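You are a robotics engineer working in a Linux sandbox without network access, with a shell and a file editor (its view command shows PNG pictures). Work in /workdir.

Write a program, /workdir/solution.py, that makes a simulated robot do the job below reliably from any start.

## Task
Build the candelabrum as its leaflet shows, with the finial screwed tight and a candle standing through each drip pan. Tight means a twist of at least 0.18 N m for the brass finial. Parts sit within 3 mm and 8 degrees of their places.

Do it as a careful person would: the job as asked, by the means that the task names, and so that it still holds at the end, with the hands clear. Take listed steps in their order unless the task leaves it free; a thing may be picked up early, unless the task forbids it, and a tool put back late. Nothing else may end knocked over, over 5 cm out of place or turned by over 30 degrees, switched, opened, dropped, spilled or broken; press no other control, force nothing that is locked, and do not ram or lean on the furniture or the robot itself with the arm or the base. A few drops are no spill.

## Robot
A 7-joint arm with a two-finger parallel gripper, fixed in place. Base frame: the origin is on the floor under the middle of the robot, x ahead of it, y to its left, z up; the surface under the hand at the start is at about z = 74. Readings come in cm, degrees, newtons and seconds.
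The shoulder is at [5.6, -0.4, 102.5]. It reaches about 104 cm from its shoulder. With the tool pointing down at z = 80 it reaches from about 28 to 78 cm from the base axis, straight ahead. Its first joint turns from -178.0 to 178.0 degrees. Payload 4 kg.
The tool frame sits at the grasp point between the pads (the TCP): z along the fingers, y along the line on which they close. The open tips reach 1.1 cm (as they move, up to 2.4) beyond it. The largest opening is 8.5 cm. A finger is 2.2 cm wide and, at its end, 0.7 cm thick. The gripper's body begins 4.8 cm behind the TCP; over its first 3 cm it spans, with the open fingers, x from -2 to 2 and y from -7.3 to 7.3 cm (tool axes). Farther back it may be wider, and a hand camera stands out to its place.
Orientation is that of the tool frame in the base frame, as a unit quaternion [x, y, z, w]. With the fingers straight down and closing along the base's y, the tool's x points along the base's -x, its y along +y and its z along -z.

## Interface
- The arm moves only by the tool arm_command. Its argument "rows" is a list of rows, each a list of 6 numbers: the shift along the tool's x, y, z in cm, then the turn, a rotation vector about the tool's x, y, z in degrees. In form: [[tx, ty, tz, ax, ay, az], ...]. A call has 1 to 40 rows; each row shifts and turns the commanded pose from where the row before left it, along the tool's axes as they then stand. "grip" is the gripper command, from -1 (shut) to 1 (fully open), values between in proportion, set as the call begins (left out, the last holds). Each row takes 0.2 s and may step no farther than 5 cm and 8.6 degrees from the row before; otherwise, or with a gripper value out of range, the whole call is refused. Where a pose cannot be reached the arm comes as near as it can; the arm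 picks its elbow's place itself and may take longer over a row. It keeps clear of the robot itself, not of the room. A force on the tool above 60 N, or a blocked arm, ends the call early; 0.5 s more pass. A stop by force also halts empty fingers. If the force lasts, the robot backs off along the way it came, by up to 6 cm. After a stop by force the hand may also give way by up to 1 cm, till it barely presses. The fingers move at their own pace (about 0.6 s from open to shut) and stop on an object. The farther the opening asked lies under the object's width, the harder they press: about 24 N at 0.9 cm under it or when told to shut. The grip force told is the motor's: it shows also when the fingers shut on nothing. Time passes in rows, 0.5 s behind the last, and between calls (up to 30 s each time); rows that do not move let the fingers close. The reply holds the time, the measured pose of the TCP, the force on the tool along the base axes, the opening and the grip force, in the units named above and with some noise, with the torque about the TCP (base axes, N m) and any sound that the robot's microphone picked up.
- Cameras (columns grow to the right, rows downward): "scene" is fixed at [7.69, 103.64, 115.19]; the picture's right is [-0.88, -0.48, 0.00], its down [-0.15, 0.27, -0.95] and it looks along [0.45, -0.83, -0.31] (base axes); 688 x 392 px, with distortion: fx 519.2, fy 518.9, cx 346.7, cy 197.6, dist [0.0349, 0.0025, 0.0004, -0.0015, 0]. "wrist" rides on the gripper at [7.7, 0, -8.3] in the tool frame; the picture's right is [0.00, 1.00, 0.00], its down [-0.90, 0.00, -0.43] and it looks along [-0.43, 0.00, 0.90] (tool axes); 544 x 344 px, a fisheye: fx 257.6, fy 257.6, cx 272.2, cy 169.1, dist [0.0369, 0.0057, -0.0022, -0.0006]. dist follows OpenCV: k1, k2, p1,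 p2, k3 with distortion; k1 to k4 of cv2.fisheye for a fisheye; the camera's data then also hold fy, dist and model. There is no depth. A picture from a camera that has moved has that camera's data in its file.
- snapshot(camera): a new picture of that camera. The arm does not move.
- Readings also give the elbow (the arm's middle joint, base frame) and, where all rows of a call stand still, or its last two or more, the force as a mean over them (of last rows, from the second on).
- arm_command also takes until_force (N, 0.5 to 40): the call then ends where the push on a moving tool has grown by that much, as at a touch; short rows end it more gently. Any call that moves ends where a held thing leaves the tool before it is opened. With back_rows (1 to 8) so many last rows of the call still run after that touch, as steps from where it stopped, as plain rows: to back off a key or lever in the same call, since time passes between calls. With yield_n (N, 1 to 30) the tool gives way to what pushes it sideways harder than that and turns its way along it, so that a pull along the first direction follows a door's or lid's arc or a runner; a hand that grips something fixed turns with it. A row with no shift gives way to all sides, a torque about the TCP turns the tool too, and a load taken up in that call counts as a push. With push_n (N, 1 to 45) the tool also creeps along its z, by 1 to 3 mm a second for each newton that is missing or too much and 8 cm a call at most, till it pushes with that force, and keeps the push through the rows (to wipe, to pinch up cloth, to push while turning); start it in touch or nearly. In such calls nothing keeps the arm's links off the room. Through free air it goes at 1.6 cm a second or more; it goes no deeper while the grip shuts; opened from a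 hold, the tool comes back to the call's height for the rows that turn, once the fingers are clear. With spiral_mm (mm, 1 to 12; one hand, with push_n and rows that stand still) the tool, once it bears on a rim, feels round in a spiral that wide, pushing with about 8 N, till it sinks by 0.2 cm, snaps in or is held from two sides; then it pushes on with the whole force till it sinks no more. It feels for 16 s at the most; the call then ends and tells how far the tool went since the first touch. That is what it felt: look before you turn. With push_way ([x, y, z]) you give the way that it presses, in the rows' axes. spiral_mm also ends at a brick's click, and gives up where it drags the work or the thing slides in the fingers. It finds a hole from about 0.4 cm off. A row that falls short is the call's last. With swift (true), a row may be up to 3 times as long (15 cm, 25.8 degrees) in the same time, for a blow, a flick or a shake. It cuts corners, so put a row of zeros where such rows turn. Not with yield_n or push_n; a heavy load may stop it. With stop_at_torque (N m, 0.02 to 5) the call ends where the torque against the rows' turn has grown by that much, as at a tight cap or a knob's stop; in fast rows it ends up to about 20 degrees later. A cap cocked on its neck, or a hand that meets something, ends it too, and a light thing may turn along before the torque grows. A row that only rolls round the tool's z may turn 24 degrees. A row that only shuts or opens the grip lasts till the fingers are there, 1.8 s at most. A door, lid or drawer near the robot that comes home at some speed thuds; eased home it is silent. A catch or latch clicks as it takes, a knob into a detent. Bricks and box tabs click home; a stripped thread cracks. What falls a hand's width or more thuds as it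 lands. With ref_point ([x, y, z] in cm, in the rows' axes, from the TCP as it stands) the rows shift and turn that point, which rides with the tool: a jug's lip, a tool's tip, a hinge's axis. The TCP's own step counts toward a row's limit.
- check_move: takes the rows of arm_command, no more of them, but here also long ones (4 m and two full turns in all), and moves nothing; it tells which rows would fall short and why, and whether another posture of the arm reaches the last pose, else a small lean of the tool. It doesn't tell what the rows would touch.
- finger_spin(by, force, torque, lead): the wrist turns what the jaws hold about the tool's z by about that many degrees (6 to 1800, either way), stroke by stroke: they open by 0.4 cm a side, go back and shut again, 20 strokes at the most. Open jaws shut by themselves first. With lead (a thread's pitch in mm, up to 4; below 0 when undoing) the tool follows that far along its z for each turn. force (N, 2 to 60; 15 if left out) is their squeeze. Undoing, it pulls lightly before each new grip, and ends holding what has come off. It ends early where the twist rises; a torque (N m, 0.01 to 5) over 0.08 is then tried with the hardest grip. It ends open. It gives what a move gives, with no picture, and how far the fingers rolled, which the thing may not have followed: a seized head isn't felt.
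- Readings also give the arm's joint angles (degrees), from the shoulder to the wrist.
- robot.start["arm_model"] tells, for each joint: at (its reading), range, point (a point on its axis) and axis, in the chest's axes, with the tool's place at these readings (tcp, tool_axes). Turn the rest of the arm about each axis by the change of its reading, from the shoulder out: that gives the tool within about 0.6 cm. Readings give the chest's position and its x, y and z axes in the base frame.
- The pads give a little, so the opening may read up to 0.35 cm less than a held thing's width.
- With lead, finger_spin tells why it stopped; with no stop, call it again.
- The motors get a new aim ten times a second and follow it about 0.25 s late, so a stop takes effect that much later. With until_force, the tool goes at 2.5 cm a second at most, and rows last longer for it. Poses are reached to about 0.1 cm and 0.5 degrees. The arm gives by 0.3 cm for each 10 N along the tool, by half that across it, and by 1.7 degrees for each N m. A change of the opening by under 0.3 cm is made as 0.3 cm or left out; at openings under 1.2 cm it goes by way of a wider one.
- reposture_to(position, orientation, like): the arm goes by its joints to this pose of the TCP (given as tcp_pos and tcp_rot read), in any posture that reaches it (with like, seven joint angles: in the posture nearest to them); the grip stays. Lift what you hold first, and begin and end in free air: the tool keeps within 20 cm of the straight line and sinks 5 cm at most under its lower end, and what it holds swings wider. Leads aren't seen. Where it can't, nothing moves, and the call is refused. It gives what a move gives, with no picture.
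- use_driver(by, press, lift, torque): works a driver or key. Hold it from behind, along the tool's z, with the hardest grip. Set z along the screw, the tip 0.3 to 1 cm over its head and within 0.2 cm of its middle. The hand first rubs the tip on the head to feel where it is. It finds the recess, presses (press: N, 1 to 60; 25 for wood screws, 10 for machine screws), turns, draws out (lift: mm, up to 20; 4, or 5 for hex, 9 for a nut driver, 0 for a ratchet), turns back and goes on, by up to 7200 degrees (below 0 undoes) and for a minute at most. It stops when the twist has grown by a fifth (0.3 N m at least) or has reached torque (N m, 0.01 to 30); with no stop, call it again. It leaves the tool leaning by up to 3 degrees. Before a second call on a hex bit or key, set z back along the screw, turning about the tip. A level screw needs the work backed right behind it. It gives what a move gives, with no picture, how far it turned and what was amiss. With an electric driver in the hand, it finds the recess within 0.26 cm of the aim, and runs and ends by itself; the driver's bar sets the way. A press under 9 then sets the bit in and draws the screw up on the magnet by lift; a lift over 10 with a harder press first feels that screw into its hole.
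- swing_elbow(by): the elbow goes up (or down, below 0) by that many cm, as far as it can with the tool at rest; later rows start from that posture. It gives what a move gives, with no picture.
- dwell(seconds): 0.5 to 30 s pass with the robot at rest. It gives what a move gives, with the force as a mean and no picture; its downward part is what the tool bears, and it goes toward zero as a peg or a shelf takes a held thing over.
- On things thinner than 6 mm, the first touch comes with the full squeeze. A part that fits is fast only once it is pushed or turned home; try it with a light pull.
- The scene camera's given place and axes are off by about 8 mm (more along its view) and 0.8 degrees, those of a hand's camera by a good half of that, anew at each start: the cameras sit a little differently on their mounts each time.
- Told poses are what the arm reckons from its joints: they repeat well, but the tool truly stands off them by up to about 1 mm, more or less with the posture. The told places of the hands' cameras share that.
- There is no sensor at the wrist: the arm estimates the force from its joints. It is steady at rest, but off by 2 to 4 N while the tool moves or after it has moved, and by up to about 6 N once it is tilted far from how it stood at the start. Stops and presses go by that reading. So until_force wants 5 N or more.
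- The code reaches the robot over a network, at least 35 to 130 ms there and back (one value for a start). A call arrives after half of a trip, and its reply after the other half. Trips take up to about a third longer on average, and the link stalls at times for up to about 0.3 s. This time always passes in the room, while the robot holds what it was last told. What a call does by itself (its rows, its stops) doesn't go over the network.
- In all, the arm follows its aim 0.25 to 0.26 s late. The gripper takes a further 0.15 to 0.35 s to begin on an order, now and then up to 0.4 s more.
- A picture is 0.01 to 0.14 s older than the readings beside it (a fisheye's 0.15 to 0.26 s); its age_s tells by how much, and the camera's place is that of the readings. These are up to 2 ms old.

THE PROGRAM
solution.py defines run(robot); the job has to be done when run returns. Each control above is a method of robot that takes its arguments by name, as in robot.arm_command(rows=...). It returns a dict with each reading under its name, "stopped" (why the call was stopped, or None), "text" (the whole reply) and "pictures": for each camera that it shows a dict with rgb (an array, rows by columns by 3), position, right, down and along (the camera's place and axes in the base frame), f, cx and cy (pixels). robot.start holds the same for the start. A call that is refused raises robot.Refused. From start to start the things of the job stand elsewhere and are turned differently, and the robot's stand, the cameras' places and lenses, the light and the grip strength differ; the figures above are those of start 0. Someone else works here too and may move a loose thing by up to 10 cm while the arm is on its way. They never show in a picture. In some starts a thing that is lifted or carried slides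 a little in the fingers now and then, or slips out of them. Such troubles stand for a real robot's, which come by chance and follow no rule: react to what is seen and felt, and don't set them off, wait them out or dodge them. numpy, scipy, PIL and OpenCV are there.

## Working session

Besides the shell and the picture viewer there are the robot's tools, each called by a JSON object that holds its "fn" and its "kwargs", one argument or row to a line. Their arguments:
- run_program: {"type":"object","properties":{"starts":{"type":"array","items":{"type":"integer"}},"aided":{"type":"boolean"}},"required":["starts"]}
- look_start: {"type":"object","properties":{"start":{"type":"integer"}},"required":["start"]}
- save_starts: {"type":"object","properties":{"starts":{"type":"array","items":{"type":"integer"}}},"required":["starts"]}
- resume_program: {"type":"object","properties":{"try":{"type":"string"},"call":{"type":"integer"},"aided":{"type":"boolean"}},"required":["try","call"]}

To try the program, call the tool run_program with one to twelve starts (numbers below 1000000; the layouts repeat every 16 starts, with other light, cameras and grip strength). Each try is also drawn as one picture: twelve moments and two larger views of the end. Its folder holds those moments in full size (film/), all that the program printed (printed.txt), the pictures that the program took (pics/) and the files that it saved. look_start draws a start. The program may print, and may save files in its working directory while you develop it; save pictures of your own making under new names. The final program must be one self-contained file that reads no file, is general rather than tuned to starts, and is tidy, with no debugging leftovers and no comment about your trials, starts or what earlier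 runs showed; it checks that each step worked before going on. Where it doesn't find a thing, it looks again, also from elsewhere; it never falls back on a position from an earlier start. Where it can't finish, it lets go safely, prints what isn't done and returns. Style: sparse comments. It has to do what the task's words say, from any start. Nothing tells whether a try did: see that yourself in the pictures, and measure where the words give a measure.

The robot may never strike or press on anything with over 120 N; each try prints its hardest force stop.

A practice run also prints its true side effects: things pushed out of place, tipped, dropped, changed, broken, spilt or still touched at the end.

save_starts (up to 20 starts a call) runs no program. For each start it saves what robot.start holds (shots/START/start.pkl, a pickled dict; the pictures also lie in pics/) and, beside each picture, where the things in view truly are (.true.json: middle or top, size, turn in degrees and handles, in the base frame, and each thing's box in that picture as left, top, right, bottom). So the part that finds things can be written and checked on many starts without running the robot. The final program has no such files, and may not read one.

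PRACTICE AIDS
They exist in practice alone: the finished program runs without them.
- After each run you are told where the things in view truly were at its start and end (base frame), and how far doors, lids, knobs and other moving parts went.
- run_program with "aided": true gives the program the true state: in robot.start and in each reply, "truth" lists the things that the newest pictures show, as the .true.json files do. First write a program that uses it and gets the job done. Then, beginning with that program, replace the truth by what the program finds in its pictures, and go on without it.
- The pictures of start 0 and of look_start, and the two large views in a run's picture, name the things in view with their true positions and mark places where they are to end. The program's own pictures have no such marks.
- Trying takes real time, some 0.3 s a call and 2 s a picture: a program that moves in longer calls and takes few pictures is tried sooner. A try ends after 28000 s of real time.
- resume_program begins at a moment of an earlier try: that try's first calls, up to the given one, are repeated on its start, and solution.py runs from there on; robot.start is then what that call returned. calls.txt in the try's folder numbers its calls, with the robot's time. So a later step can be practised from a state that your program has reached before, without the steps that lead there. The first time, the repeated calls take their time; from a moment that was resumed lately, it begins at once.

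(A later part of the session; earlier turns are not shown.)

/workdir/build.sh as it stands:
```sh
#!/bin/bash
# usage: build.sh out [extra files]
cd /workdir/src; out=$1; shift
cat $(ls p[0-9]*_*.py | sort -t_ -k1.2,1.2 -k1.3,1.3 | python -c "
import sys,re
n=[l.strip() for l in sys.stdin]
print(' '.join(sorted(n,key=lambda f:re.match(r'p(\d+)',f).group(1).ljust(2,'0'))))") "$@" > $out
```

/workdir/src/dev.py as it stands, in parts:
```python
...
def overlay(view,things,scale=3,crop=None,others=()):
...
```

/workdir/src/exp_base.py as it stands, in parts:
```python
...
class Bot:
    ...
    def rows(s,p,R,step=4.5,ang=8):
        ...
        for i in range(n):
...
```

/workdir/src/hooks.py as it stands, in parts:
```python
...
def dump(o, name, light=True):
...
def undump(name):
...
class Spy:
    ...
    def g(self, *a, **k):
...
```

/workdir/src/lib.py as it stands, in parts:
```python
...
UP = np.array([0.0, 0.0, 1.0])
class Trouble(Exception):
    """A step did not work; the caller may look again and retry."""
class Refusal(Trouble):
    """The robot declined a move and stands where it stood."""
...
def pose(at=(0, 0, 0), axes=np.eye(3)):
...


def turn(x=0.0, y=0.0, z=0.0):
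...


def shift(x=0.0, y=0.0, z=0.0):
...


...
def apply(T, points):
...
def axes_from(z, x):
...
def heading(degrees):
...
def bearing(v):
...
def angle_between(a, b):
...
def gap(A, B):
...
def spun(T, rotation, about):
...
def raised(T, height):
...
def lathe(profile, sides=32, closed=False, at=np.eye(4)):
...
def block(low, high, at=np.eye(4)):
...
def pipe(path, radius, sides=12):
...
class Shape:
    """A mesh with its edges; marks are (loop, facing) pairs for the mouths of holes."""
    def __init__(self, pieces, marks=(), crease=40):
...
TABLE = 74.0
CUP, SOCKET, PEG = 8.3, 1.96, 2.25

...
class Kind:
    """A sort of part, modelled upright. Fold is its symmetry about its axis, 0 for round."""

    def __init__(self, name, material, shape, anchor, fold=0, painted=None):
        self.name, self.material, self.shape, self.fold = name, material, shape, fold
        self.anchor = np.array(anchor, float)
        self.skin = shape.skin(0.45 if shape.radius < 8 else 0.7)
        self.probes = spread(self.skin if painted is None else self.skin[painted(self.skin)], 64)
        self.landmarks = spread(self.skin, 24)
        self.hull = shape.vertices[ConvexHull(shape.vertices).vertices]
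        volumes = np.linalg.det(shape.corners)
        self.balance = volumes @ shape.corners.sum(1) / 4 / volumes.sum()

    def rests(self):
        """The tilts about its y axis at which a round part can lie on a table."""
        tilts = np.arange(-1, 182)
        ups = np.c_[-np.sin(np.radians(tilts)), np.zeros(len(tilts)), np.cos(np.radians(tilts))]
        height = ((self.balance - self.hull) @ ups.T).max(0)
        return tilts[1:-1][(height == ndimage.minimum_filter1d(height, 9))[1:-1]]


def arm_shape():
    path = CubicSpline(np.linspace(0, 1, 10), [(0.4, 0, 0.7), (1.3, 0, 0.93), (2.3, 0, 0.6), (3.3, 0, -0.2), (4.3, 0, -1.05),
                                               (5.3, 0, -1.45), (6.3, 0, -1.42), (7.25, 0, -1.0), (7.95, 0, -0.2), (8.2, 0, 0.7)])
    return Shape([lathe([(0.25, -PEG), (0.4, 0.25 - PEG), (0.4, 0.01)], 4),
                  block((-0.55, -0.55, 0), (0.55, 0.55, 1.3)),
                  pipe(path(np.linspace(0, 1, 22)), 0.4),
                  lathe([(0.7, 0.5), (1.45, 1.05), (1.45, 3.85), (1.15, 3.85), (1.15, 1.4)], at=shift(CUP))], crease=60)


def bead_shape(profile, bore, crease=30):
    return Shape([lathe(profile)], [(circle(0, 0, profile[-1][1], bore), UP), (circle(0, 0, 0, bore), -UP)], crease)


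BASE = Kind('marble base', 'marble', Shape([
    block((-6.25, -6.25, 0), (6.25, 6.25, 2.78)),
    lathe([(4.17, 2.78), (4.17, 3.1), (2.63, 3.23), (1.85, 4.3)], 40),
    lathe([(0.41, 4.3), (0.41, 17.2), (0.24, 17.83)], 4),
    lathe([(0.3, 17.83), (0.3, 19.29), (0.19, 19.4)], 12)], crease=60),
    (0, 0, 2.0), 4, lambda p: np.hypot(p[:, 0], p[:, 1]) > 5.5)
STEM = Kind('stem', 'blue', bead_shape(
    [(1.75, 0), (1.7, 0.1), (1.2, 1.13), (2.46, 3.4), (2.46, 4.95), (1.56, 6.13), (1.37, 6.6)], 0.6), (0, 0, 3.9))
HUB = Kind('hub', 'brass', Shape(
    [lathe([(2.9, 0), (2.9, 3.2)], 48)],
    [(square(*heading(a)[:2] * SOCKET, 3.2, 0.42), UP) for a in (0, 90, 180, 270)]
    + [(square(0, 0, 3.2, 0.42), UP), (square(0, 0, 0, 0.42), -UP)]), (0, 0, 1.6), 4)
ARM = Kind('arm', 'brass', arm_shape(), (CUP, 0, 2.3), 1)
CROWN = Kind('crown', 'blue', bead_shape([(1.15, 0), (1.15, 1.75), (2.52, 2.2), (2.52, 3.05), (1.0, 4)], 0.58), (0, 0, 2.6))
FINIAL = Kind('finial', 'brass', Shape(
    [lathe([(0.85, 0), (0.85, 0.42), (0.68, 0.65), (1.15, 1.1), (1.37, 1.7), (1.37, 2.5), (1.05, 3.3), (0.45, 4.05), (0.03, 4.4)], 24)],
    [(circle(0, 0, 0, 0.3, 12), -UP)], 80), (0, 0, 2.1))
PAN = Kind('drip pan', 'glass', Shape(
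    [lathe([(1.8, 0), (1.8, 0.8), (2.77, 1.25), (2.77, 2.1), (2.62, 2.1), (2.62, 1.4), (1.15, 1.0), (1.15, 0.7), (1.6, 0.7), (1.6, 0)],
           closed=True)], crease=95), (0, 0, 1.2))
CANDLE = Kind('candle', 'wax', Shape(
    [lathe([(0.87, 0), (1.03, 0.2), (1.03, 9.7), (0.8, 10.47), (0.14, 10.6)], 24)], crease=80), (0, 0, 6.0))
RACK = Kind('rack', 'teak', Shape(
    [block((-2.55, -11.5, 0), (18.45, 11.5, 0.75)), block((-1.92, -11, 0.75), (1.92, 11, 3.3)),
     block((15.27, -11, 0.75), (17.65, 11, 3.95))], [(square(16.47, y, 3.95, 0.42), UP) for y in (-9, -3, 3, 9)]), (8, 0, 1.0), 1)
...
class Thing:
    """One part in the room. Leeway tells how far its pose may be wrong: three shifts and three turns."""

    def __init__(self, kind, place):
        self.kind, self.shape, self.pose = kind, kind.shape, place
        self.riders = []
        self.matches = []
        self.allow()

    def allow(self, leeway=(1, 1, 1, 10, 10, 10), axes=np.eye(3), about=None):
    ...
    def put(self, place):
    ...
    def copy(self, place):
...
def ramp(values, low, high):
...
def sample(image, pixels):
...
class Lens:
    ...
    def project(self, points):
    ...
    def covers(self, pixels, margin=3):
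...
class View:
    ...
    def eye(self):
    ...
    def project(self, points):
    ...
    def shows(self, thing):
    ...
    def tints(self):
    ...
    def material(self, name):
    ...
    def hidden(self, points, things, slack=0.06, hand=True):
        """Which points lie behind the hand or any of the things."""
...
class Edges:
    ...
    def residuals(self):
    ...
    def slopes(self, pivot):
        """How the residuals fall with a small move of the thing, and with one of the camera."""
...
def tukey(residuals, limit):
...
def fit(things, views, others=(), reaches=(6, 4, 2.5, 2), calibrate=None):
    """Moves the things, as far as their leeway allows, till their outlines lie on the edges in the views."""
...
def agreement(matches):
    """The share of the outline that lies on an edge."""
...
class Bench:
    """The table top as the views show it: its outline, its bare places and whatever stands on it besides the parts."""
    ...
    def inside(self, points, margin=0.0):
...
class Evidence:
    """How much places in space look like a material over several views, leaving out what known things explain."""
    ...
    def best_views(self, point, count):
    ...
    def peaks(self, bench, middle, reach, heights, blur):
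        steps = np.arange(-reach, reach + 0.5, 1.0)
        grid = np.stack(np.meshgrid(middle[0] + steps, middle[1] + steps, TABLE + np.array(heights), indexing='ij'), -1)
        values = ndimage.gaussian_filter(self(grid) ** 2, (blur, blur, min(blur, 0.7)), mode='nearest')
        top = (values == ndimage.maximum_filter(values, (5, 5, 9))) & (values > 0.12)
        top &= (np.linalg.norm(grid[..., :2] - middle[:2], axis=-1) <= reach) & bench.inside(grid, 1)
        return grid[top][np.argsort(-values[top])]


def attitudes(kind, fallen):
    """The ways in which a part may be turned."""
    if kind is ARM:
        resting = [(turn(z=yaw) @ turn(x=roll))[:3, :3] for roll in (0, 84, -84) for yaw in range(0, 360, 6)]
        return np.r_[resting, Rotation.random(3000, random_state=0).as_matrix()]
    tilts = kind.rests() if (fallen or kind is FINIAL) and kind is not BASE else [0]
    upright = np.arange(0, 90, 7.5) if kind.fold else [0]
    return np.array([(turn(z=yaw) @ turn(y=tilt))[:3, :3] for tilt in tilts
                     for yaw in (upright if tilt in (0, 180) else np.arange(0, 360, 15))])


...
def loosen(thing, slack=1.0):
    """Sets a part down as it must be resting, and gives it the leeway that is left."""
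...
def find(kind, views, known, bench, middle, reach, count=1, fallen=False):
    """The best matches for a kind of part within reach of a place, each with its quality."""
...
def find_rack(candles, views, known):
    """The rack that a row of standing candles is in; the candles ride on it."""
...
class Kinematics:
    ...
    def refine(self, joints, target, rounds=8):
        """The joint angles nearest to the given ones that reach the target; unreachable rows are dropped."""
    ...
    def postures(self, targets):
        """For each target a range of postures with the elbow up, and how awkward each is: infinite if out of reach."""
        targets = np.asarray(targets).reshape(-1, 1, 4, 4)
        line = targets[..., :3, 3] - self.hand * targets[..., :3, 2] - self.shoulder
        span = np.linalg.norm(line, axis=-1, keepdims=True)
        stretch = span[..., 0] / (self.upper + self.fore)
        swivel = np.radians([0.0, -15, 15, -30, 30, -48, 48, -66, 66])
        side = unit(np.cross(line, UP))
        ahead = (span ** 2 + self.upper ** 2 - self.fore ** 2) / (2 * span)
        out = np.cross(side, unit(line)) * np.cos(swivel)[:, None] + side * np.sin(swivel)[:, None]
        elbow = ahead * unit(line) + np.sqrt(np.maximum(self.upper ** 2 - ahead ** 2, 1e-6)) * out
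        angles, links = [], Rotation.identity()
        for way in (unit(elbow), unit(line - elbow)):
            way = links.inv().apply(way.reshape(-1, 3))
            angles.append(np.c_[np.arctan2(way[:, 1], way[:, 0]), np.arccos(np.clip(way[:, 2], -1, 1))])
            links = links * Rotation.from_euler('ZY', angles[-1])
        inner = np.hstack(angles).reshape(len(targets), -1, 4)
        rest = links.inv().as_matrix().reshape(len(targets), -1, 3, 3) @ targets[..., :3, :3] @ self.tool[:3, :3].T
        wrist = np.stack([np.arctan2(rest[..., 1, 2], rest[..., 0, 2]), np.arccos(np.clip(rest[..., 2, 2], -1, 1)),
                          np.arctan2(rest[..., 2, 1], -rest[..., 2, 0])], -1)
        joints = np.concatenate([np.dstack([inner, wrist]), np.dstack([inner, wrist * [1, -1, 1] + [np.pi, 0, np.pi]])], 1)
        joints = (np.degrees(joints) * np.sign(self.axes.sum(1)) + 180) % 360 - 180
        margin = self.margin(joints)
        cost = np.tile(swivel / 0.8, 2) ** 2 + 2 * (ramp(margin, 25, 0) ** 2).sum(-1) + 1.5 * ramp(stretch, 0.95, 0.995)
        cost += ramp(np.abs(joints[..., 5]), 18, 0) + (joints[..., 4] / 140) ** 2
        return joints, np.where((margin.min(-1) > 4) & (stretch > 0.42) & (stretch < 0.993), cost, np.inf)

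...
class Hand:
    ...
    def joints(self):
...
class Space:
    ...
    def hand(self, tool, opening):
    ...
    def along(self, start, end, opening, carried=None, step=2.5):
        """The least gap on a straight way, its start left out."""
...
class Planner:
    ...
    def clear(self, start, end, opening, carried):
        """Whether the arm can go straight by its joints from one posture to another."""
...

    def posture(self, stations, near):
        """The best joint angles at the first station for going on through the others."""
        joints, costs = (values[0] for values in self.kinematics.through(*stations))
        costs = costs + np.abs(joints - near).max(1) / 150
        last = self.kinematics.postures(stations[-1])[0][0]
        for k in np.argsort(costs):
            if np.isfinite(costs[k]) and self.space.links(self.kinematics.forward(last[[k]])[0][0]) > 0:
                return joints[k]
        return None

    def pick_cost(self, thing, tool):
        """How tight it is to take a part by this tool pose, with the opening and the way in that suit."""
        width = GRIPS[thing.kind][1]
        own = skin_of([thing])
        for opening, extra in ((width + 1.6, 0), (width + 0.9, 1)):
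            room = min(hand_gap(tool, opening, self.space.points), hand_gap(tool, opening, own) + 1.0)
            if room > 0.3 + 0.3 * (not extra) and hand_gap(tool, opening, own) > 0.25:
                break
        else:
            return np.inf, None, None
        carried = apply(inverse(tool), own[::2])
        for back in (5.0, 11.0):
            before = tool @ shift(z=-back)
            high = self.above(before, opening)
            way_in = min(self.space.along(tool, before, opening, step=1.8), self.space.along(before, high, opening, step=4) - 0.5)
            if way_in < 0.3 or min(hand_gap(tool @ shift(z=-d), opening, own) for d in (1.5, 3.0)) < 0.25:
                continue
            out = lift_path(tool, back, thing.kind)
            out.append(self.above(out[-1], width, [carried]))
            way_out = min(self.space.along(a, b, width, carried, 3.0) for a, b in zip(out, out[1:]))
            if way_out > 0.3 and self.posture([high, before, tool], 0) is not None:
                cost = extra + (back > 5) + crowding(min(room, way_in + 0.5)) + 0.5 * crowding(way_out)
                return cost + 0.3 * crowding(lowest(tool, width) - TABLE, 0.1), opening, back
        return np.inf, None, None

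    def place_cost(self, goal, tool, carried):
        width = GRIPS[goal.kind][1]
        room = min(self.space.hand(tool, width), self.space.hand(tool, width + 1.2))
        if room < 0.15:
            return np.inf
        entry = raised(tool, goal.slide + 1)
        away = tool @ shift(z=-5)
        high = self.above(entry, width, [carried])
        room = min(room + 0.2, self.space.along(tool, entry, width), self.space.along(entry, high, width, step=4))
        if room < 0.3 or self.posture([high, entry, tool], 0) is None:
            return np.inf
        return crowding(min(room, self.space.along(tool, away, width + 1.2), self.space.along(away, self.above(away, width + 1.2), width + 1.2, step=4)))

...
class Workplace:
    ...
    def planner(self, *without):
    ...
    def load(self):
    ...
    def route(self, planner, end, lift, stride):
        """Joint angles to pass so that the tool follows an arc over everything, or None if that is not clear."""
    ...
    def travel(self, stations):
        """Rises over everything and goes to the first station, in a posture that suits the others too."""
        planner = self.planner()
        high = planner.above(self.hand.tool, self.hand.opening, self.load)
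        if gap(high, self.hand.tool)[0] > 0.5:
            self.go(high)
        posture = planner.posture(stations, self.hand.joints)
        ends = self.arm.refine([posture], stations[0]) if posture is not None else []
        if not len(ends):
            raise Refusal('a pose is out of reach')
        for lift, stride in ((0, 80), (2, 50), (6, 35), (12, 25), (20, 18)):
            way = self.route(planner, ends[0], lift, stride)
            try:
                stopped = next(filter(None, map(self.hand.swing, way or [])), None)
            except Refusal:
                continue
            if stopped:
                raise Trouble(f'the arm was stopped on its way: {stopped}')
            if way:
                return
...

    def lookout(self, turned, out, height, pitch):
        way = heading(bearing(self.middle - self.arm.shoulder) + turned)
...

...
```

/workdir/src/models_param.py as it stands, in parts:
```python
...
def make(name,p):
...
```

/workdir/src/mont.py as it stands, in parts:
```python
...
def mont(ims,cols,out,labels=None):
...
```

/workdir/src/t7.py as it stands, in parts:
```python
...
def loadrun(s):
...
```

```bash
cd /workdir/src; python - <<'E'
def sub(f,a,b,n=1):
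    s=open(f).read(); assert a in s,(f,a); open(f,'w').write(s.replace(a,b,n))
sub('p4_arm.py','''            angles.append(np.c_[np.arctan2(way[:, 1], way[:, 0]), np.arccos(np.clip(way[:, 2], -1, 1))])
            links = links * Rotation.from_euler('ZY', angles[-1])
        inner = np.hstack(angles).reshape(len(targets), -1, 4)
''','''            angles.append(np.c_[np.arctan2(way[:, 1], way[:, 0]), np.arccos(np.clip(way[:, 2], -1, 1))])
            links = links * Rotation.from_euler('ZY', angles[-1])
        inner = np.hstack(angles).reshape(len(targets), -1, 4)
        inner = np.where(np.abs(inner[..., 2:3]) > np.pi / 2, inner * [1, -1, 1, 1] + [np.pi, 0, np.pi, 0], inner)
''')
sub('p4_arm.py','(joints[..., 4] / 140) ** 2','(joints[..., 2] / 70) ** 2 + (joints[..., 4] / 140) ** 2')
sub('p5_plan.py','''    def posture(self, stations, near):
        """The best joint angles at the first station for going on through the others."""''','''    def postures(self, stations, near=0):
        """Joint angles at the first station that suit going on through the others, the best first."""''')
sub('p5_plan.py','''                return joints[k]
        return None
''','''                yield joints[k]

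    def reaches(self, *stations):
        return next(self.postures(stations), None) is not None
''')
sub('p5_plan.py','self.posture([high, before, tool], 0) is not None','self.reaches(high, before, tool)')
sub('p5_plan.py','self.posture([high, entry, tool], 0) is None','not self.reaches(high, entry, tool)')
s=open('p6_job.py').read()
a=s.index("        posture = planner.posture(stations"); b=s.index("    def lookout(")
s=s[:a]+'''        for posture in itertools.islice(planner.postures(stations, self.hand.joints), 4):
            for end in self.arm.refine([posture], stations[0]):
                ways = (self.route(planner, end, *style) for style in ((0, 80), (2, 50), (6, 35), (12, 25), (20, 18)))
                way = next(filter(None, ways), [])
                try:
                    stopped = next(filter(None, map(self.hand.swing, way)), None)
                except Refusal:
                    continue
                if stopped:
                    raise Trouble(f'the arm was stopped on its way: {stopped}')
                if way:
                    return
        raise Refusal('there is no clear way to a pose')

'''+s[b:]
open('p6_job.py','w').write(s)
E
../build.sh lib.py; cat > t9.py <<'E'
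from t7 import *
def calibrate(base, views, lens):
    start=base.pose; results=[]
    for depth in (0,-1.5,1.5):
        lens.error, base.pose = shift(z=depth), start
        a=fit([loosen(base)],views,reaches=(12,9,6,4,2.5,2),calibrate=lens)[0]
        results.append((a,lens.error,base.pose))
    a,lens.error,base.pose=max(results,key=lambda r:r[0]); lens.masks.clear()
    return [round(r[0],2) for r in results]
if __name__=='__main__':
  for s in map(int,sys.argv[1:]):
    t0=time.process_time()
    views,truth=loadrun(s); lens=views[0].lens
    start=pickle.load(open(f'../shots/{s}/start.pkl','rb'))
    scene=start['pictures']['scene']; eye,along=np.array(scene['position']),np.array(scene['along']); mid=eye+along*(TABLE+8-eye[2])/along[2]
    sw=views[:13]
    bench=Bench(views[:10],mid)
    base=find(BASE,sw,[],bench,mid,50)[0]; cal=calibrate(base,sw,lens); known=[base]
    out=f'{s} cal {cal} {lens.error[:3,3]} '
    for kind,n in ((STEM,1),(CROWN,1),(CANDLE,4),(HUB,1),(PAN,4),(ARM,4),(FINIAL,1)):
        f=find(kind,sw,known,bench,base.centre,62,n)
        out+=f'{kind.name[:4]} '+' '.join('%.0f'%(100*t.quality) for t in f[:n])+('|%.0f '%(100*f[n].quality) if len(f)>n else ' ')
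        known+=f[:n]
        if kind is CANDLE:
            r=find_rack(f[:4],sw,known); r.riders=[]; known.append(r); out+='rack %.0f '%(100*r.quality)
    bad=[]
    for t in truth:
        c=np.array(t['centre'])
        if np.linalg.norm(c-base.centre)<70 and t['name'] in ('marble base','blue glass stem','brass arm hub','blue glass crown','brass candle arm','glass drip pan','short yellow candle'):
            d=min(np.linalg.norm(apply(k.pose,k.shape.middle)-c) for k in known)
            if d>0.45: bad.append((t['name'][-5:],c.round().tolist(),round(d,1)))
    print(out,bad,'%.0fs'%(time.process_time()-t0),flush=True)
    dump((lens,bench,[(k.kind,k.pose,k.quality) for k in known]),f'/tmp/s{s}.pkl')
E
(python t9.py 0 1 2 3 4 5 6 7 > /tmp/a.txt 2>&1 & python t9.py 8 9 10 11 12 13 14 15 > /tmp/b.txt 2>&1; wait); cat /tmp/a.txt /tmp/b.txt | sed 's/np.float64//g'; sed -n 1,200p models_param.py | grep -n "def \|class " 
```

```text
0 cal [(0.84), (0.84), (0.84)] [-0.01  0.23 -1.04] stem 85|32 crow 76|13 cand 75 72 70 63|26 rack 84 hub 92|27 drip 72 69 67 65|23 arm 75 74 72 71|30 fini 76  [] 12s
1 cal [(0.83), (0.82), (0.83)] [ 0.   -0.25 -0.91] stem 85|31 crow 76|19 cand 74 71 67 67|29 rack 87 hub 94|28 drip 71 69 65 61|21 arm 78 77 69 69|33 fini 81|30  [] 12s
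2 cal [(0.82), (0.82), (0.82)] [0.66 0.08 1.05] stem 83|27 crow 71 cand 71 66 65 64|35 rack 82 hub 74|23 drip 73 66 66 55|18 arm 72 63 63 31|30 fini 76|45  [('e arm', [27.0, 36.0, 75.0], (3.8))] 11s
3 cal [(0.79), (0.79), (0.79)] [ 0.2  -0.15  0.2 ] stem 84|31 crow 76 cand 73 71 71 66|28 rack 82 hub 62|27 drip 72 70 64 61|20 arm 80 74 65 62|41 fini 80|22  [] 12s
4 cal [(0.88), (0.88), (0.88)] [ 0.28 -0.08 -0.01] stem 83|28 crow 62 cand 74 70 65 59|29 rack 78 hub 66|27 drip 74 72 64 63|18 arm 69 67 66 62|37 fini 72  [('andle', [39.0, 30.0, 81.0], (1.2))] 12s
5 cal [(0.81), (0.81), (0.81)] [0.04 0.24 0.42] stem 79|26 crow 75|11 cand 72 70 69 67|29 rack 77 hub 71|26 drip 66 64 59 58|17 arm 74 72 71 68|35 fini 64|28  [] 17s
6 cal [(0.84), (0.84), (0.84)] [ 0.39  0.5  -1.61] stem 75|33 crow 72 cand 69 68 65 63|25 rack 82 hub 68|24 drip 76 74 71 58|17 arm 70 69 69 62|33 fini 76|11  [] 15s
7 cal [(0.83), (0.82), (0.83)] [ 0.13  0.11 -0.16] stem 84|27 crow 71 cand 76 73 67 61|30 rack 86 hub 63|25 drip 65 64 62 62|22 arm 77 74 67 66|34 fini 77|27  [] 16s
8 cal [(0.78), (0.78), (0.78)] [ 0.43  0.05 -1.22] stem 79|28 crow 68 cand 72 70 69 66|29 rack 79 hub 88|28 drip 73 71 70 65|15 arm 67 66 58 35|34 fini 75|43  [('andle', [59.0, 30.0, 81.0], (1.4)), ('e arm', [51.0, 28.0, 75.0], (6.3))] 13s
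9 cal [(0.79), (0.79), (0.5)] [ 0.14 -0.08 -0.62] stem 86|36 crow 74 cand 73 73 70 69|30 rack 87 hub 91|28 drip 68 65 61 61|21 arm 77 75 74 67|33 fini 80|40  [] 12s
10 cal [(0.78), (0.78), (0.78)] [ 0.06 -0.07 -0.25] stem 78|33 crow 65|8 cand 70 69 66 61|30 rack 79 hub 88|27 drip 72 68 66 65|15 arm 72 66 65 64|28 fini 76|0  [('andle', [64.0, 22.0, 81.0], (0.8))] 11s
11 cal [(0.82), (0.82), (0.82)] [-0.14  0.41 -0.54] stem 77|25 crow 69 cand 74 74 73 67|26 rack 83 hub 88|27 drip 65 65 64 61|19 arm 74 71 69 61|30 fini 81|28  [] 13s
12 cal [(0.79), (0.8), (0.8)] [-0.43 -0.23  0.03] stem 77|31 crow 71|11 cand 70 70 69 68|31 rack 82 hub 60|32 drip 64 64 64 60|20 arm 72 71 68 62|35 fini 78|36  [('andle', [63.0, -6.0, 81.0], (1.3))] 15s
13 cal [(0.9), (0.9), (0.9)] [ 0.57  0.14 -0.26] stem 85|31 crow 71 cand 66 63 62 61|29 rack 79 hub 69|25 drip 70 67 67 58|13 arm 73 71 64 60|33 fini 79|22  [('andle', [53.0, 41.0, 81.0], (0.9)), ('andle', [59.0, 40.0, 81.0], (0.8))] 16s
14 cal [(0.81), (0.81), (0.8)] [0.08 0.41 0.17] stem 83|34 crow 74 cand 71 70 68 57|28 rack 83 hub 71|21 drip 67 62 59 57|15 arm 69 69 65 64|35 fini 79|27  [('andle', [52.0, 41.0, 81.0], (0.9)), ('andle', [58.0, 39.0, 81.0], (0.8))] 15s
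15 cal [(0.81), (0.81), (0.81)] [ 0.27 -0.18  0.77] stem 80|29 crow 72 cand 70 68 65 63|34 rack 85 hub 72|42 drip 70 67 64 60|20 arm 74 70 69 69|28 fini 74|25  [] 16s
4:def smooth(path,n=22):
17:def make(name,p):
32:class Thing:
33:    def __init__(s,name,T,leeway=(1,1,1e-3,1e-3,1e-3,10)):
36:    def pivot(s): return apply(s.pose,s.shape.middle)
38:def tip_reach(w): return 1.1+np.sqrt(5.71**2-(w/2-.49)**2)-4.3
40:def finger_screen(w):
48:def overlay(view,things,scale=3,crop=None):
61:def fit_shape(name,things,views,others,keys,rounds=5,reach=(5,3,2,2,2,2,2),cal=None):
```

```bash
cd /workdir/src; cat > shapefit.py <<'E'
from t7 import *
def bind(shape, local):
    a, sp = shape.ends[:,0], shape.ends[:,1]-shape.ends[:,0]
    t = np.clip(((local[:,None]-a)*sp).sum(-1)/(sp*sp).sum(-1),0,1)
    d = np.linalg.norm(a+t[...,None]*sp-local[:,None],axis=-1); e=d.argmin(1)
    return e, t[np.arange(len(e)),e]
def shapefit(make, P, items, keys=None, rounds=3, prior=0.15, setup=lambda t: t.allow()):
    """items: (thing, views, others)"""
    keys=keys or list(P); P0=dict(P)
    for r in range(rounds):
        shape=make(P); dE=[(make({**P,k:P[k]+0.01}).ends-shape.ends)/0.01 for k in keys]
        N=np.eye(len(keys))/prior**2; b=np.array([P0[k]-P[k] for k in keys])/prior**2; qs=[]
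        for thing,views,others in items:
            thing.shape=shape; setup(thing); qs+=fit([thing],views,others,(2.5,2))
            n=len(keys); H=np.zeros((n+6,n+6)); g=np.zeros(n+6)
            fr=np.kron(np.eye(2),thing.leeway_axes); H[:6,:6]=fr@np.diag(1/thing.leeway**2)@fr.T
            for e in thing.matches:
                res=e.residuals(); own,_=e.slopes(thing.pivot); ei,t=bind(shape,e.local)
                J=np.stack([(own[:,:3]*((d[ei,0]*(1-t[:,None])+d[ei,1]*t[:,None])@thing.pose[:3,:3].T)).sum(1) for d in dE],1)
                J=np.c_[own,J]; w=e.weight*tukey(res,1.7)
                H+=J.T@(J*w[:,None]); g+=J.T@(w*res)
            S=H[6:,:6]@np.linalg.inv(H[:6,:6]); N+=H[6:,6:]-S@H[:6,6:]; b+=g[6:]-S@g[:6]
        d=np.linalg.solve(N,b); sd=np.sqrt(np.diag(np.linalg.inv(N)))
        for k,x in zip(keys,d): P[k]+=x
        print('round',r,'agree %.3f'%np.mean(qs),flush=True)
    print({k:(round(float(P[k]),2),round(float(s),3)) for k,s in zip(keys,sd)})
    return P
def items_of(kind, starts=range(16), far=33, nmax=5):
    items=[]
    for s in starts:
        views,truth=loadrun(s); lens,bench,known=undump(f'/tmp/s{s}.pkl'); views[0].lens.error=lens.error
        things=[Thing(k,p) for k,p,q in known if q>.5]
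        for t in things:
            if t.kind is kind:
                vs=sorted([v for v in views if v.lens.covers(v.project(t.centre),25) and np.linalg.norm(v.eye-t.centre)<far],key=lambda v:np.linalg.norm(v.eye-t.centre))[:nmax]
                if len(vs)>=2: items.append((t,vs,[o for o in things if o is not t and np.linalg.norm(o.centre-t.centre)<20]))
    return items
def arm(p):
    xs=[0.4,1.3,2.3,3.3,4.3,5.3,6.3,7.25,p['x8'],p['x9']]
    path=CubicSpline(np.linspace(0,1,10),[(x,0,p[f'z{i}']) if i<9 else (x,0,0.7) for i,x in enumerate(xs)])
    return Shape([lathe([(p['tip'],-p['peg']),(p['ph'],0.25-p['peg']),(p['ph'],0.01)],4),block((-p['hx'],-p['hy'],0),(p['hx'],p['hy'],p['hz'])),
        pipe(path(np.linspace(0,1,22)),p['pr']),lathe([(p['r0'],p['c0']),(p['r'],p['c1']),(p['r'],p['c2']),(p['ri'],p['c2']),(p['ri'],1.4)],at=shift(p['cup']))],crease=60)
if __name__=='__main__':
    P=dict(tip=.25,peg=2.25,ph=.4,hx=.55,hy=.55,hz=1.3,pr=.4,r0=.7,c0=.5,r=1.45,c1=1.05,c2=3.85,ri=1.15,cup=8.3,x8=7.95,x9=8.2,**{f'z{i}':z for i,z in enumerate([.7,.93,.6,-.2,-1.05,-1.45,-1.42,-1.0,-.2])})
    it=items_of(ARM,far=36); print(len(it))
    shapefit(arm,P,it,rounds=4)
    pickle.dump(P,open('/tmp/armP.pkl','wb'))
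    ims=[overlay(v,[t],5,300) for t,vs,o in it[::5] for v in vs[:1]]
    mont(ims,5,'/workdir/v/a.png')
E
time python shapefit.py
```

```text
49
round 0 agree 0.709
round 1 agree 0.741
round 2 agree 0.748
round 3 agree 0.750
{'tip': (0.26, 0.046), 'peg': (2.31, 0.027), 'ph': (0.4, 0.005), 'hx': (0.55, 0.005), 'hy': (0.56, 0.005), 'hz': (1.41, 0.017), 'pr': (0.44, 0.002), 'r0': (0.73, 0.036), 'c0': (0.57, 0.024), 'r': (1.44, 0.002), 'c1': (1.21, 0.021), 'c2': (3.79, 0.015), 'ri': (1.17, 0.004), 'cup': (8.21, 0.007), 'x8': (7.96, 0.037), 'x9': (8.17, 0.059), 'z0': (0.72, 0.044), 'z1': (1.01, 0.018), 'z2': (0.71, 0.018), 'z3': (-0.06, 0.019), 'z4': (-0.97, 0.019), 'z5': (-1.42, 0.018), 'z6': (-1.46, 0.018), 'z7': (-1.08, 0.02), 'z8': (-0.26, 0.065)}
real	0m38.595s
user	0m34.443s
sys	0m1.307s
```

View /workdir/v/a.png

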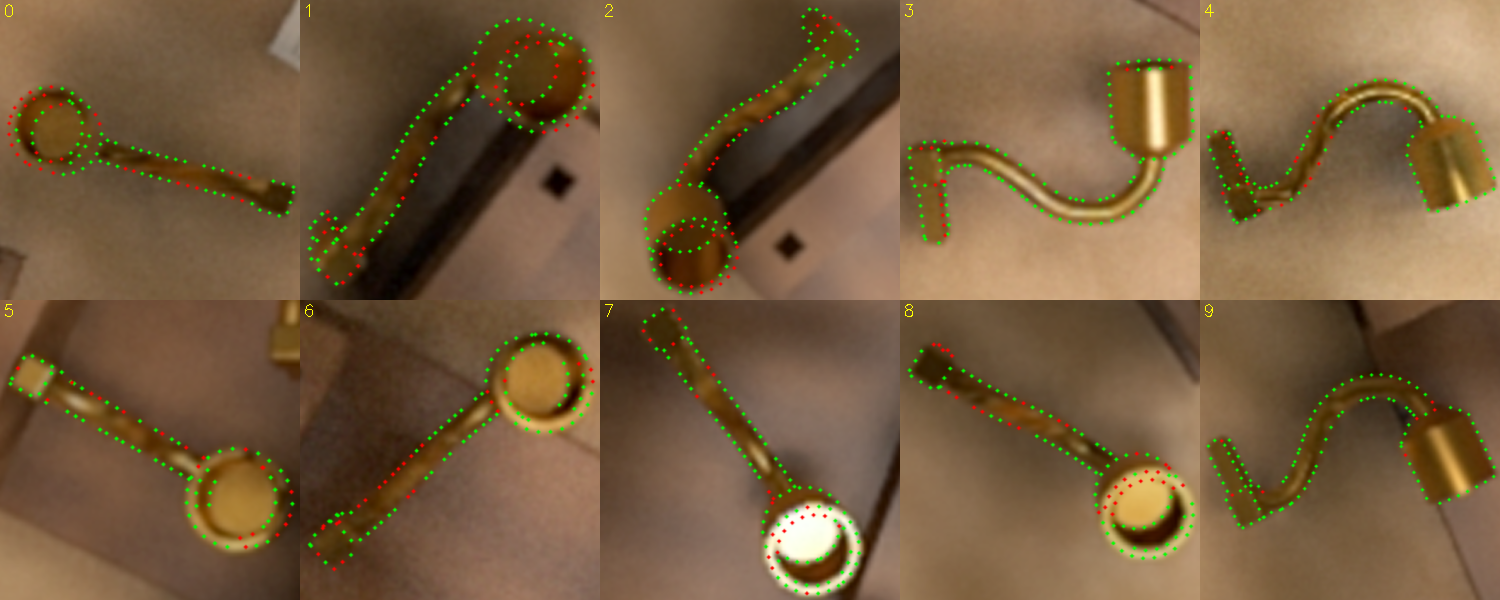

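```bash
cd /workdir/src; python - <<'E'
def sub(f,a,b,n=1):
    s=open(f).read(); assert a in s,(f,a); open(f,'w').write(s.replace(a,b,n))
s=open('p2_parts.py').read()
a=s.index('def arm_shape'); b=s.index('def bead_shape')
s=s[:a]+'''def arm_shape():
    bends = [(0.4, 0.72), (1.3, 1.01), (2.3, 0.71), (3.3, -0.06), (4.3, -0.97), (5.3, -1.42), (6.3, -1.46), (7.25, -1.08),
             (7.96, -0.26), (8.18, 0.7)]
    path = CubicSpline(np.linspace(0, 1, 10), [(x, 0, z) for x, z in bends])
    return Shape([lathe([(0.26, -PEG), (0.4, 0.25 - PEG), (0.4, 0.01)], 4),
                  block((-0.55, -0.55, 0), (0.55, 0.55, 1.4)),
                  pipe(path(np.linspace(0, 1, 22)), 0.44),
                  lathe([(0.73, 0.57), (1.44, 1.2), (1.44, 3.8), (1.17, 3.8), (1.17, 1.4)], at=shift(CUP))], crease=60)


'''+s[b:]
s=s.replace('CUP, SOCKET, PEG = 8.3, 1.96, 2.25','CUP, SOCKET, PEG = 8.22, 1.96, 2.3')
a=s.index('    def rests(self):'); b=s.index('def arm_shape')
s=s[:a].rstrip('\n')+'''
        tilts = np.arange(-1, 182)
        ups = np.c_[-np.sin(np.radians(tilts)), np.zeros(len(tilts)), np.cos(np.radians(tilts))]
        height = ((self.balance - self.hull) @ ups.T).max(0)
        self.rests = tilts[1:-1][(height == ndimage.minimum_filter1d(height, 9))[1:-1]]


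'''+s[b:]
s=s.replace('''Fold is its symmetry about its axis, 0 for round."""''','''Fold is its symmetry about its axis, 0 for round; rests are the tilts it can lie at."""''')
open('p2_parts.py','w').write(s)

s=open('p35_find.py').read()
a=s.index('def attitudes(')
s=s[:a]+'''TIDY, FALLEN, PERCHED = range(3)
SLOT = TABLE + 1.2


def attitudes(kind, disorder):
    """The ways in which a part may be turned."""
    if kind is ARM:
        resting = [(turn(z=yaw) @ turn(x=roll))[:3, :3] for roll in (0, 84, -84) for yaw in range(0, 360, 6)]
        return np.r_[resting, Rotation.random(3000, random_state=0).as_matrix()]
    tilts = range(0, 181, 15) if disorder == PERCHED else kind.rests if disorder or kind is FINIAL else [0]
    upright = np.arange(0, 360 / kind.fold, 7.5) if kind.fold and kind is not HUB else [0]
    return np.array([(turn(z=yaw) @ turn(y=tilt))[:3, :3] for tilt in tilts
                     for yaw in (upright if tilt in (0, 180) else np.arange(0, 360, 15))])


def guesses(kind, evidence, anchor, disorder):
    """Poses near the anchor whose points look most like the part's material."""
    rng = np.random.default_rng(0)
    chosen = evidence.best_views(anchor, 5)
    probes, hull = kind.probes - kind.anchor, kind.hull - kind.anchor
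    free = kind is ARM or disorder == PERCHED
    floor = SLOT if kind is CANDLE and not disorder else TABLE

    def judge(axes, places, count, soft):
        resting = floor - (axes[:, 2] @ hull.T).min(1)
        places[:, 2] = np.clip(places[:, 2], resting, resting + (30 if disorder == PERCHED else 2.0 * free))
        return evidence(places[:, None] + probes[:count] @ axes.transpose(0, 2, 1), chosen, soft).mean(1)

    axes = attitudes(kind, disorder)
    places = np.tile(anchor, (len(axes), 1))
    order = np.argsort(-judge(axes, places, 24, True))[:80 if free else 24]
    axes, places = axes[order], places[order]
    for size in (1.0, 0.8, 0.6, 0.5, 0.4, 0.3, 0.2, 0.15):
        tries = 160 // len(axes) + 14
        spins = rng.normal(size=(len(axes), tries, 3)) * size * np.radians([12, 12, 12] if free else [0, 0, 8])
        steps = rng.normal(size=(len(axes), tries, 3)) * size * (1.5 if kind in FIXTURES else 0.6)
        spins[:, 0] = steps[:, 0] = 0
        new_axes = Rotation.from_rotvec(spins.reshape(-1, 3)).as_matrix() @ np.repeat(axes, tries, 0)
        new_places = np.repeat(places, tries, 0) + steps.reshape(-1, 3)
        scores = judge(new_axes, new_places, 32 if size > 0.5 else 64, size > 0.35).reshape(-1, tries)
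        best = scores.argmax(1) + tries * np.arange(len(axes))
        best = best[np.argsort(-scores.ravel()[best])[:max(len(best) * 3 // 4, min(len(best), 6))]]
        axes, places, scores = new_axes[best], new_places[best], scores.ravel()[best]
    kept = []
    for frame, place, score in zip(axes, places, scores):
        guess = pose(place - frame @ kind.anchor, frame)
        if score > max(0.3, 0.8 * scores[0]) and all(unlike(kind, guess, other) for other in kept):
            kept.append(guess)
    if kind is RACK:
        kept = [spun(guess, (0, 0, yaw), apply(guess, kind.anchor)) for guess in kept[:1] for yaw in (0, 90, 180, 270)]
    elif disorder and kind is not ARM:
        kept = kept[:2] + [spun(guess, 180 * guess[:3, 1], apply(guess, kind.anchor)) for guess in kept[:2]]
    return kept[:4], [evidence.views[k] for k in chosen]


def unlike(kind, A, B):
    return angle_between(A[:3, 2], B[:3, 2]) > 20 or kind is ARM and gap(A, B)[1] > 20


def loosen(thing, slack=1.0):
    """Sets a part down as it must be resting, and gives it the leeway that is left."""
    kind = thing.kind
    if kind is CANDLE and thing.tilt < 15 and abs(thing.bottom - SLOT) < 0.6:
        thing.put(raised(thing.pose, SLOT - thing.pose[2, 3]))
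        return thing.allow([slack, slack, 0.05, 1.5, 1.5, 1])
    rest = kind.rests[np.argmin(np.abs(kind.rests - thing.tilt))]
    if kind not in FIXTURES and (kind is ARM or abs(rest - thing.tilt) > 8 or thing.bottom > TABLE + 0.4):
        return thing.allow(np.repeat([slack, 10 * slack], 3))
    level = rest in (0, 180)
    if level:
        axes = axes_from(UP * np.sign(thing.pose[2, 2]), thing.pose[:3, 0])
        thing.put(pose(thing.centre - axes @ kind.anchor, axes))
    thing.put(raised(thing.pose, TABLE - thing.bottom))
    return thing.allow([slack, slack, 0.03, 0.1, 0.1, 10 * slack] if level else [slack, slack, 0.1, 4, 4, 10 * slack])


def turn_hub(hub, views):
    """Turns a hub about its axis till its sockets lie on the darkest spots."""
    yaws = np.arange(-45, 45, 3)
    spots = np.array([[heading(yaw + a) * SOCKET + 3.2 * UP for a in (0, 90, 180, 270)] for yaw in yaws])
    points = apply(hub.pose, spots.reshape(-1, 3))
    light = np.zeros(len(points))
    for view in views:
        pixels = view.project(points)
        seen = view.lens.covers(pixels) & ~view.hidden(points + 0.1 * hub.pose[:3, 2], [hub])
        if seen.sum() > 20:
            shade = sample(view.tints()[2], pixels)
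            light += np.where(seen, shade - np.median(shade[seen]), 0)
    if light.any():
        hub.pose = hub.pose @ turn(z=yaws[np.argmin(light.reshape(-1, 4).sum(1))])


def refit(thing, views, others, slack=0.5, reaches=(6, 4, 2.5, 2)):
    """Fits a loose part to the views anew and tells how well it matches."""
    fit([loosen(thing, slack)], views, others, reaches)
    if thing.kind is HUB:
        turn_hub(thing, views)
        fit([loosen(thing, slack)], views, others, (2.5, 2))
    thing.quality = quality(thing)
    return thing.quality


def quality(thing):
    """How well a fitted part matches the pictures in outline and in colour, from 0 to 1."""
    if not thing.matches:
        return 0.0
    contrast = np.concatenate([edges.contrast[edges.rim] for edges in thing.matches])
    return agreement(thing.matches) * float(ramp(np.clip(contrast, 0, 0.5).sum() / (len(contrast) + 5), 0.0, 0.25)) ** 0.5


def overlaps(thing, others):
    return any(other.kind not in FIXTURES and np.linalg.norm(other.centre - thing.centre) < 1.8
               for owner in others for other in owner.group)


def find(like, views, known, bench, middle, reach, count=1, disorder=TIDY):
    """The best matches for a part like the given one within reach of a place, the best first."""
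    kind = like.kind
    evidence = Evidence(views, kind.material, known)
    heights = {BASE: [2.5], RACK: [1.0], PAN: [1.2], CANDLE: [1, 2] if disorder else [6, 7, 8, 9]}.get(kind, range(1, 8))
    blur = {BASE: 4.0, RACK: 6.0, PAN: 1.6, HUB: 1.5}.get(kind, 0.8)
    found = []
    for anchor in evidence.peaks(bench, middle, reach, range(1, 26) if disorder == PERCHED else heights, blur)[:2 * count + 3]:
        poses, near = guesses(kind, evidence, anchor, disorder)
        if like.riders:
            poses = [min((place @ turn(z=a) for a in range(0, 360, 90)), key=lambda T: gap(T, like.pose)[1]) for place in poses]
        things = [like.copy(place) for place in poses]
        for thing in things:
            refit(thing, near, known, 1.0, (9, 6, 4, 2.5) if kind in FIXTURES else (4, 2.5))
        found += sorted(things, key=lambda thing: -thing.quality)[:1]
    kept = []
    for thing in sorted(found, key=lambda thing: -thing.quality):
        if kind in FIXTURES or not overlaps(thing, [*known, *kept]):
            kept.append(thing)
    return kept


def calibrate(lens, base, views, others):
    """Corrects the hand camera's told place by how the base looks from several sides."""
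    start, results = base.pose, []
    for depth in (0, -1.5, 1.5):
        lens.error = shift(z=depth)
        base.put(start)
        results.append((fit([loosen(base)], views, others, (12, 9, 6, 4, 2.5, 2), lens)[0], lens.error, base.pose))
    match, lens.error, place = max(results, key=lambda result: result[0])
    base.put(place)
    lens.masks.clear()
    return match
'''
s=s.replace("& bench.inside(grid, 1)","& bench.inside(grid, -2)")
open('p35_find.py','w').write(s)
sub('p2_parts.py','''

class Thing:''','''FIXTURES = (BASE, RACK)


class Thing:''')
sub('p2_parts.py','def __init__(self, kind, place):','def __init__(self, kind, place=np.eye(4)):')
sub('p2_parts.py','        self.matches = []\n','        self.matches, self.quality = [], 0.0\n')
E
../build.sh lib.py; cat > t9.py <<'E'
from t7 import *
if __name__=='__main__':
  for s in map(int,sys.argv[1:]):
    t0=time.process_time()
    views,truth=loadrun(s); lens=views[0].lens
    start=pickle.load(open(f'../shots/{s}/start.pkl','rb'))
    scene=start['pictures']['scene']; eye,along=np.array(scene['position']),np.array(scene['along']); mid=eye+along*(TABLE+8-eye[2])/along[2]
    sw=views[:13]
    bench=Bench(views[:10],mid)
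    base=find(Thing(BASE),sw,[],bench,mid,50)[0]; cal=calibrate(lens,base,sw,[]); known=[base]
    out=f'{s} cal {cal:.2f} '
    for kind,n in ((RACK,1),(STEM,1),(CROWN,1),(CANDLE,4),(HUB,1),(PAN,4),(ARM,4),(FINIAL,1)):
        f=find(Thing(kind),sw,known,bench,base.centre,62,n)
        out+=f'{kind.name[:4]} '+' '.join('%.0f'%(100*t.quality) for t in f[:n])+('|%.0f '%(100*f[n].quality) if len(f)>n else ' ')
        known+=f[:n]
    bad=[]
    for t in truth:
        c=np.array(t['centre'])
        if np.linalg.norm(c-base.centre)<70 and t['name'] in ('marble base','blue glass stem','brass arm hub','blue glass crown','brass candle arm','glass drip pan','short yellow candle'):
            d=min(np.linalg.norm(apply(k.pose,k.shape.middle)-c) for k in known)
            if d>0.45: bad.append((t['name'][-5:],c.round().tolist(),round(d,1)))
        if 'hub' in t['name']: out+='hubyaw %.0f '%((bearing([k for k in known if k.kind is HUB][0].pose[:3,0])-t['yaw']+45)%90-45)
    print(out,bad,'%.0fs'%(time.process_time()-t0),flush=True)
    dump((lens,bench,[(k.kind,k.pose,k.quality) for k in known]),f'/tmp/s{s}.pkl')
E
(python t9.py 0 1 2 3 4 5 6 7 > /tmp/a.txt 2>&1 & python t9.py 8 9 10 11 12 13 14 15 > /tmp/b.txt 2>&1; wait); cat /tmp/a.txt /tmp/b.txt | sed 's/np.float64//g'
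```

```text
0 cal 0.84 rack 79|34 stem 85|32 crow 76|17 cand 84 84 84 75|22 hub 92|27 drip 71 69 67 65|17 arm 83 79 78 76|32 fini 76|25 hubyaw -0  [] 17s
1 cal 0.83 rack 81|32 stem 85|30 crow 76|19 cand 84 83 80 79|28 hub 94|35 drip 69 68 65 62|20 arm 85 79 73 70|27 fini 80|29 hubyaw -0  [] 19s
2 cal 0.82 rack 75|31 stem 84|26 crow 72 cand 82 81 77 76|41 hub 91|27 drip 72 66 66 55|20 arm 78 77 66 63|24 fini 76|16 hubyaw 0  [] 18s
3 cal 0.79 rack 75|44 stem 84|31 crow 76 cand 84 84 83 82|28 hub 92|27 drip 72 71 64 61|20 arm 82 77 71 65|31 fini 80|23 hubyaw 0  [] 15s
4 cal 0.88 rack 77|51 stem 83|29 crow 62 cand 84 83 74 67|26 hub 83|24 drip 74 72 63 61|17 arm 75 71 66 66|34 fini 71|26 hubyaw -0  [] 13s
5 cal 0.81 rack 74|27 stem 81|26 crow 74|9 cand 84 83 82 77|32 hub 87|29 drip 66 63 59 58|19 arm 81 80 77 74|36 fini 63|24 hubyaw -0  [] 14s
6 cal 0.84 rack 77|17 stem 75|33 crow 71 cand 85 82 81 71|30 hub 88|25 drip 76 74 71 59|17 arm 77 75 73 62|28 fini 76|23 hubyaw -0  [] 17s
7 cal 0.83 rack 80|42 stem 84|27 crow 70 cand 83 81 77 74|39 hub 92|29 drip 65 63 63 62|21 arm 83 81 71 71|29 fini 77|36 hubyaw 0  [] 17s
8 cal 0.78 rack 76|32 stem 79|28 crow 68 cand 86 85 80 77|30 hub 89|30 drip 73 70 70 66|15 arm 70 69 59 40|34 fini 74|39 hubyaw -0  [('e arm', [51.0, 28.0, 75.0], (6.0))] 19s
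9 cal 0.79 rack 82|30 stem 85|36 crow 73 cand 84 80 79 73|25 hub 91|29 drip 67 65 60 60|21 arm 81 80 79 74|35 fini 80|34 hubyaw -0  [] 17s
10 cal 0.78 rack 76|31 stem 79|33 crow 65|8 cand 80 80 77 76|31 hub 87|32 drip 71 67 67 65|15 arm 77 71 71 69|28 fini 77|23 hubyaw -0  [] 16s
11 cal 0.82 rack 80|38 stem 74|25 crow 69|21 cand 84 82 81 77|34 hub 88|28 drip 66 65 63 62|14 arm 78 78 72 68|28 fini 81|27 hubyaw 0  [] 16s
12 cal 0.80 rack 78|33 stem 79|31 crow 71|14 cand 80 78 76 76|30 hub 87|32 drip 65 64 64 61|20 arm 77 73 71 64|35 fini 78|36 hubyaw -0  [] 15s
13 cal 0.90 rack 74|33 stem 84|31 crow 69 cand 78 77 75 75|25 hub 82|29 drip 70 66 66 58|13 arm 76 74 65 65|25 fini 79|26 hubyaw -0  [] 16s
14 cal 0.81 rack 78|22 stem 83|34 crow 74 cand 86 82 76 74|27 hub 90|22 drip 67 62 59 57|15 arm 74 71 68 28|25 fini 79|40 hubyaw 0  [('e arm', [51.0, 53.0, 76.0], (13.5))] 18s
15 cal 0.81 rack 80|16 stem 80|29 crow 72 cand 82 76 74 73|34 hub 92|36 drip 69 69 64 60|20 arm 83 74 73 72|29 fini 76|24 hubyaw 0  [] 16s
```

```bash
cd /workdir/src; cat > t10.py <<'E'
from t7 import *
rng=np.random.default_rng(0); rows=[]
for s in map(int,sys.argv[2:]):
    views,truth=loadrun(s); lens,bench,known=undump(f'/tmp/s{s}.pkl'); views[0].lens.error=lens.error
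    things=[Thing(k,p) for k,p,q in known if q>.5]
    for v in views[10::2]:
        for t in things:
            if not v.shows(t): continue
            others=[o for o in things if o is not t]
            for moved in (0,1):
                P=t.pose if not moved else pose(heading(rng.uniform(0,360))*rng.uniform(2,9))@t.pose
                c=t.copy(P); d=np.linalg.norm(c.centre-v.eye)
                if d>55: continue
                q=refit(c,[v],others,0.3,(3,2))
                share=sum(len(e.local) for e in c.matches)/max(1,sum(e.whole for e in c.matches))
                rows.append((t.kind.name,moved,d,share,q,sum(len(e.local) for e in c.matches),np.linalg.norm(c.centre-apply(P,t.kind.anchor))))
pickle.dump(rows,open(sys.argv[1],'wb'))
E
(python t10.py /tmp/r1.pkl 0 2 4 6 8 10 & python t10.py /tmp/r2.pkl 3 5 7 12 13 14; wait); python - <<'E'
import pickle,numpy as np
np.set_printoptions(precision=2,suppress=True,linewidth=200)
R=pickle.load(open('/tmp/r1.pkl','rb'))+pickle.load(open('/tmp/r2.pkl','rb'))
for k in sorted({r[0] for r in R}):
    A=np.array([r[1:] for r in R if r[0]==k]); m=(A[:,2]>.5)&(A[:,1]<42)
    t=A[m&(A[:,0]==0)]; f=A[m&(A[:,0]==1)]
    print(k.ljust(12),len(t),'true q',np.percentile(t[:,3],[0,2,10,50]),'drift',np.percentile(t[:,5],[50,90,100]),'moved q',np.percentile(f[:,3],[50,90,98,100]))
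E
```

```text
arm          162 true q [0.57 0.59 0.62 0.71] drift [0.08 0.13 0.27] moved q [0.02 0.09 0.14 0.2 ]
candle       196 true q [0.45 0.48 0.58 0.65] drift [0.06 0.13 0.21] moved q [0.   0.09 0.3  0.46]
crown        11 true q [0.59 0.59 0.61 0.62] drift [0.05 0.12 0.17] moved q [0.01 0.04 0.05 0.05]
drip pan     35 true q [0.46 0.47 0.51 0.56] drift [0.13 0.22 0.22] moved q [0.02 0.04 0.05 0.05]
finial       9 true q [0.55 0.56 0.58 0.63] drift [0.1  0.2  0.21] moved q [0.   0.01 0.05 0.05]
hub          18 true q [0.5  0.58 0.74 0.85] drift [0.06 0.09 0.14] moved q [0.   0.04 0.07 0.08]
marble base  23 true q [0.47 0.5  0.58 0.73] drift [0.06 0.11 0.14] moved q [0.04 0.12 0.18 0.22]
rack         45 true q [0.68 0.69 0.76 0.79] drift [0.06 0.13 0.17] moved q [0.04 0.11 0.35 0.47]
stem         24 true q [0.64 0.64 0.69 0.75] drift [0.04 0.08 0.1 ] moved q [0.   0.06 0.11 0.11]
```

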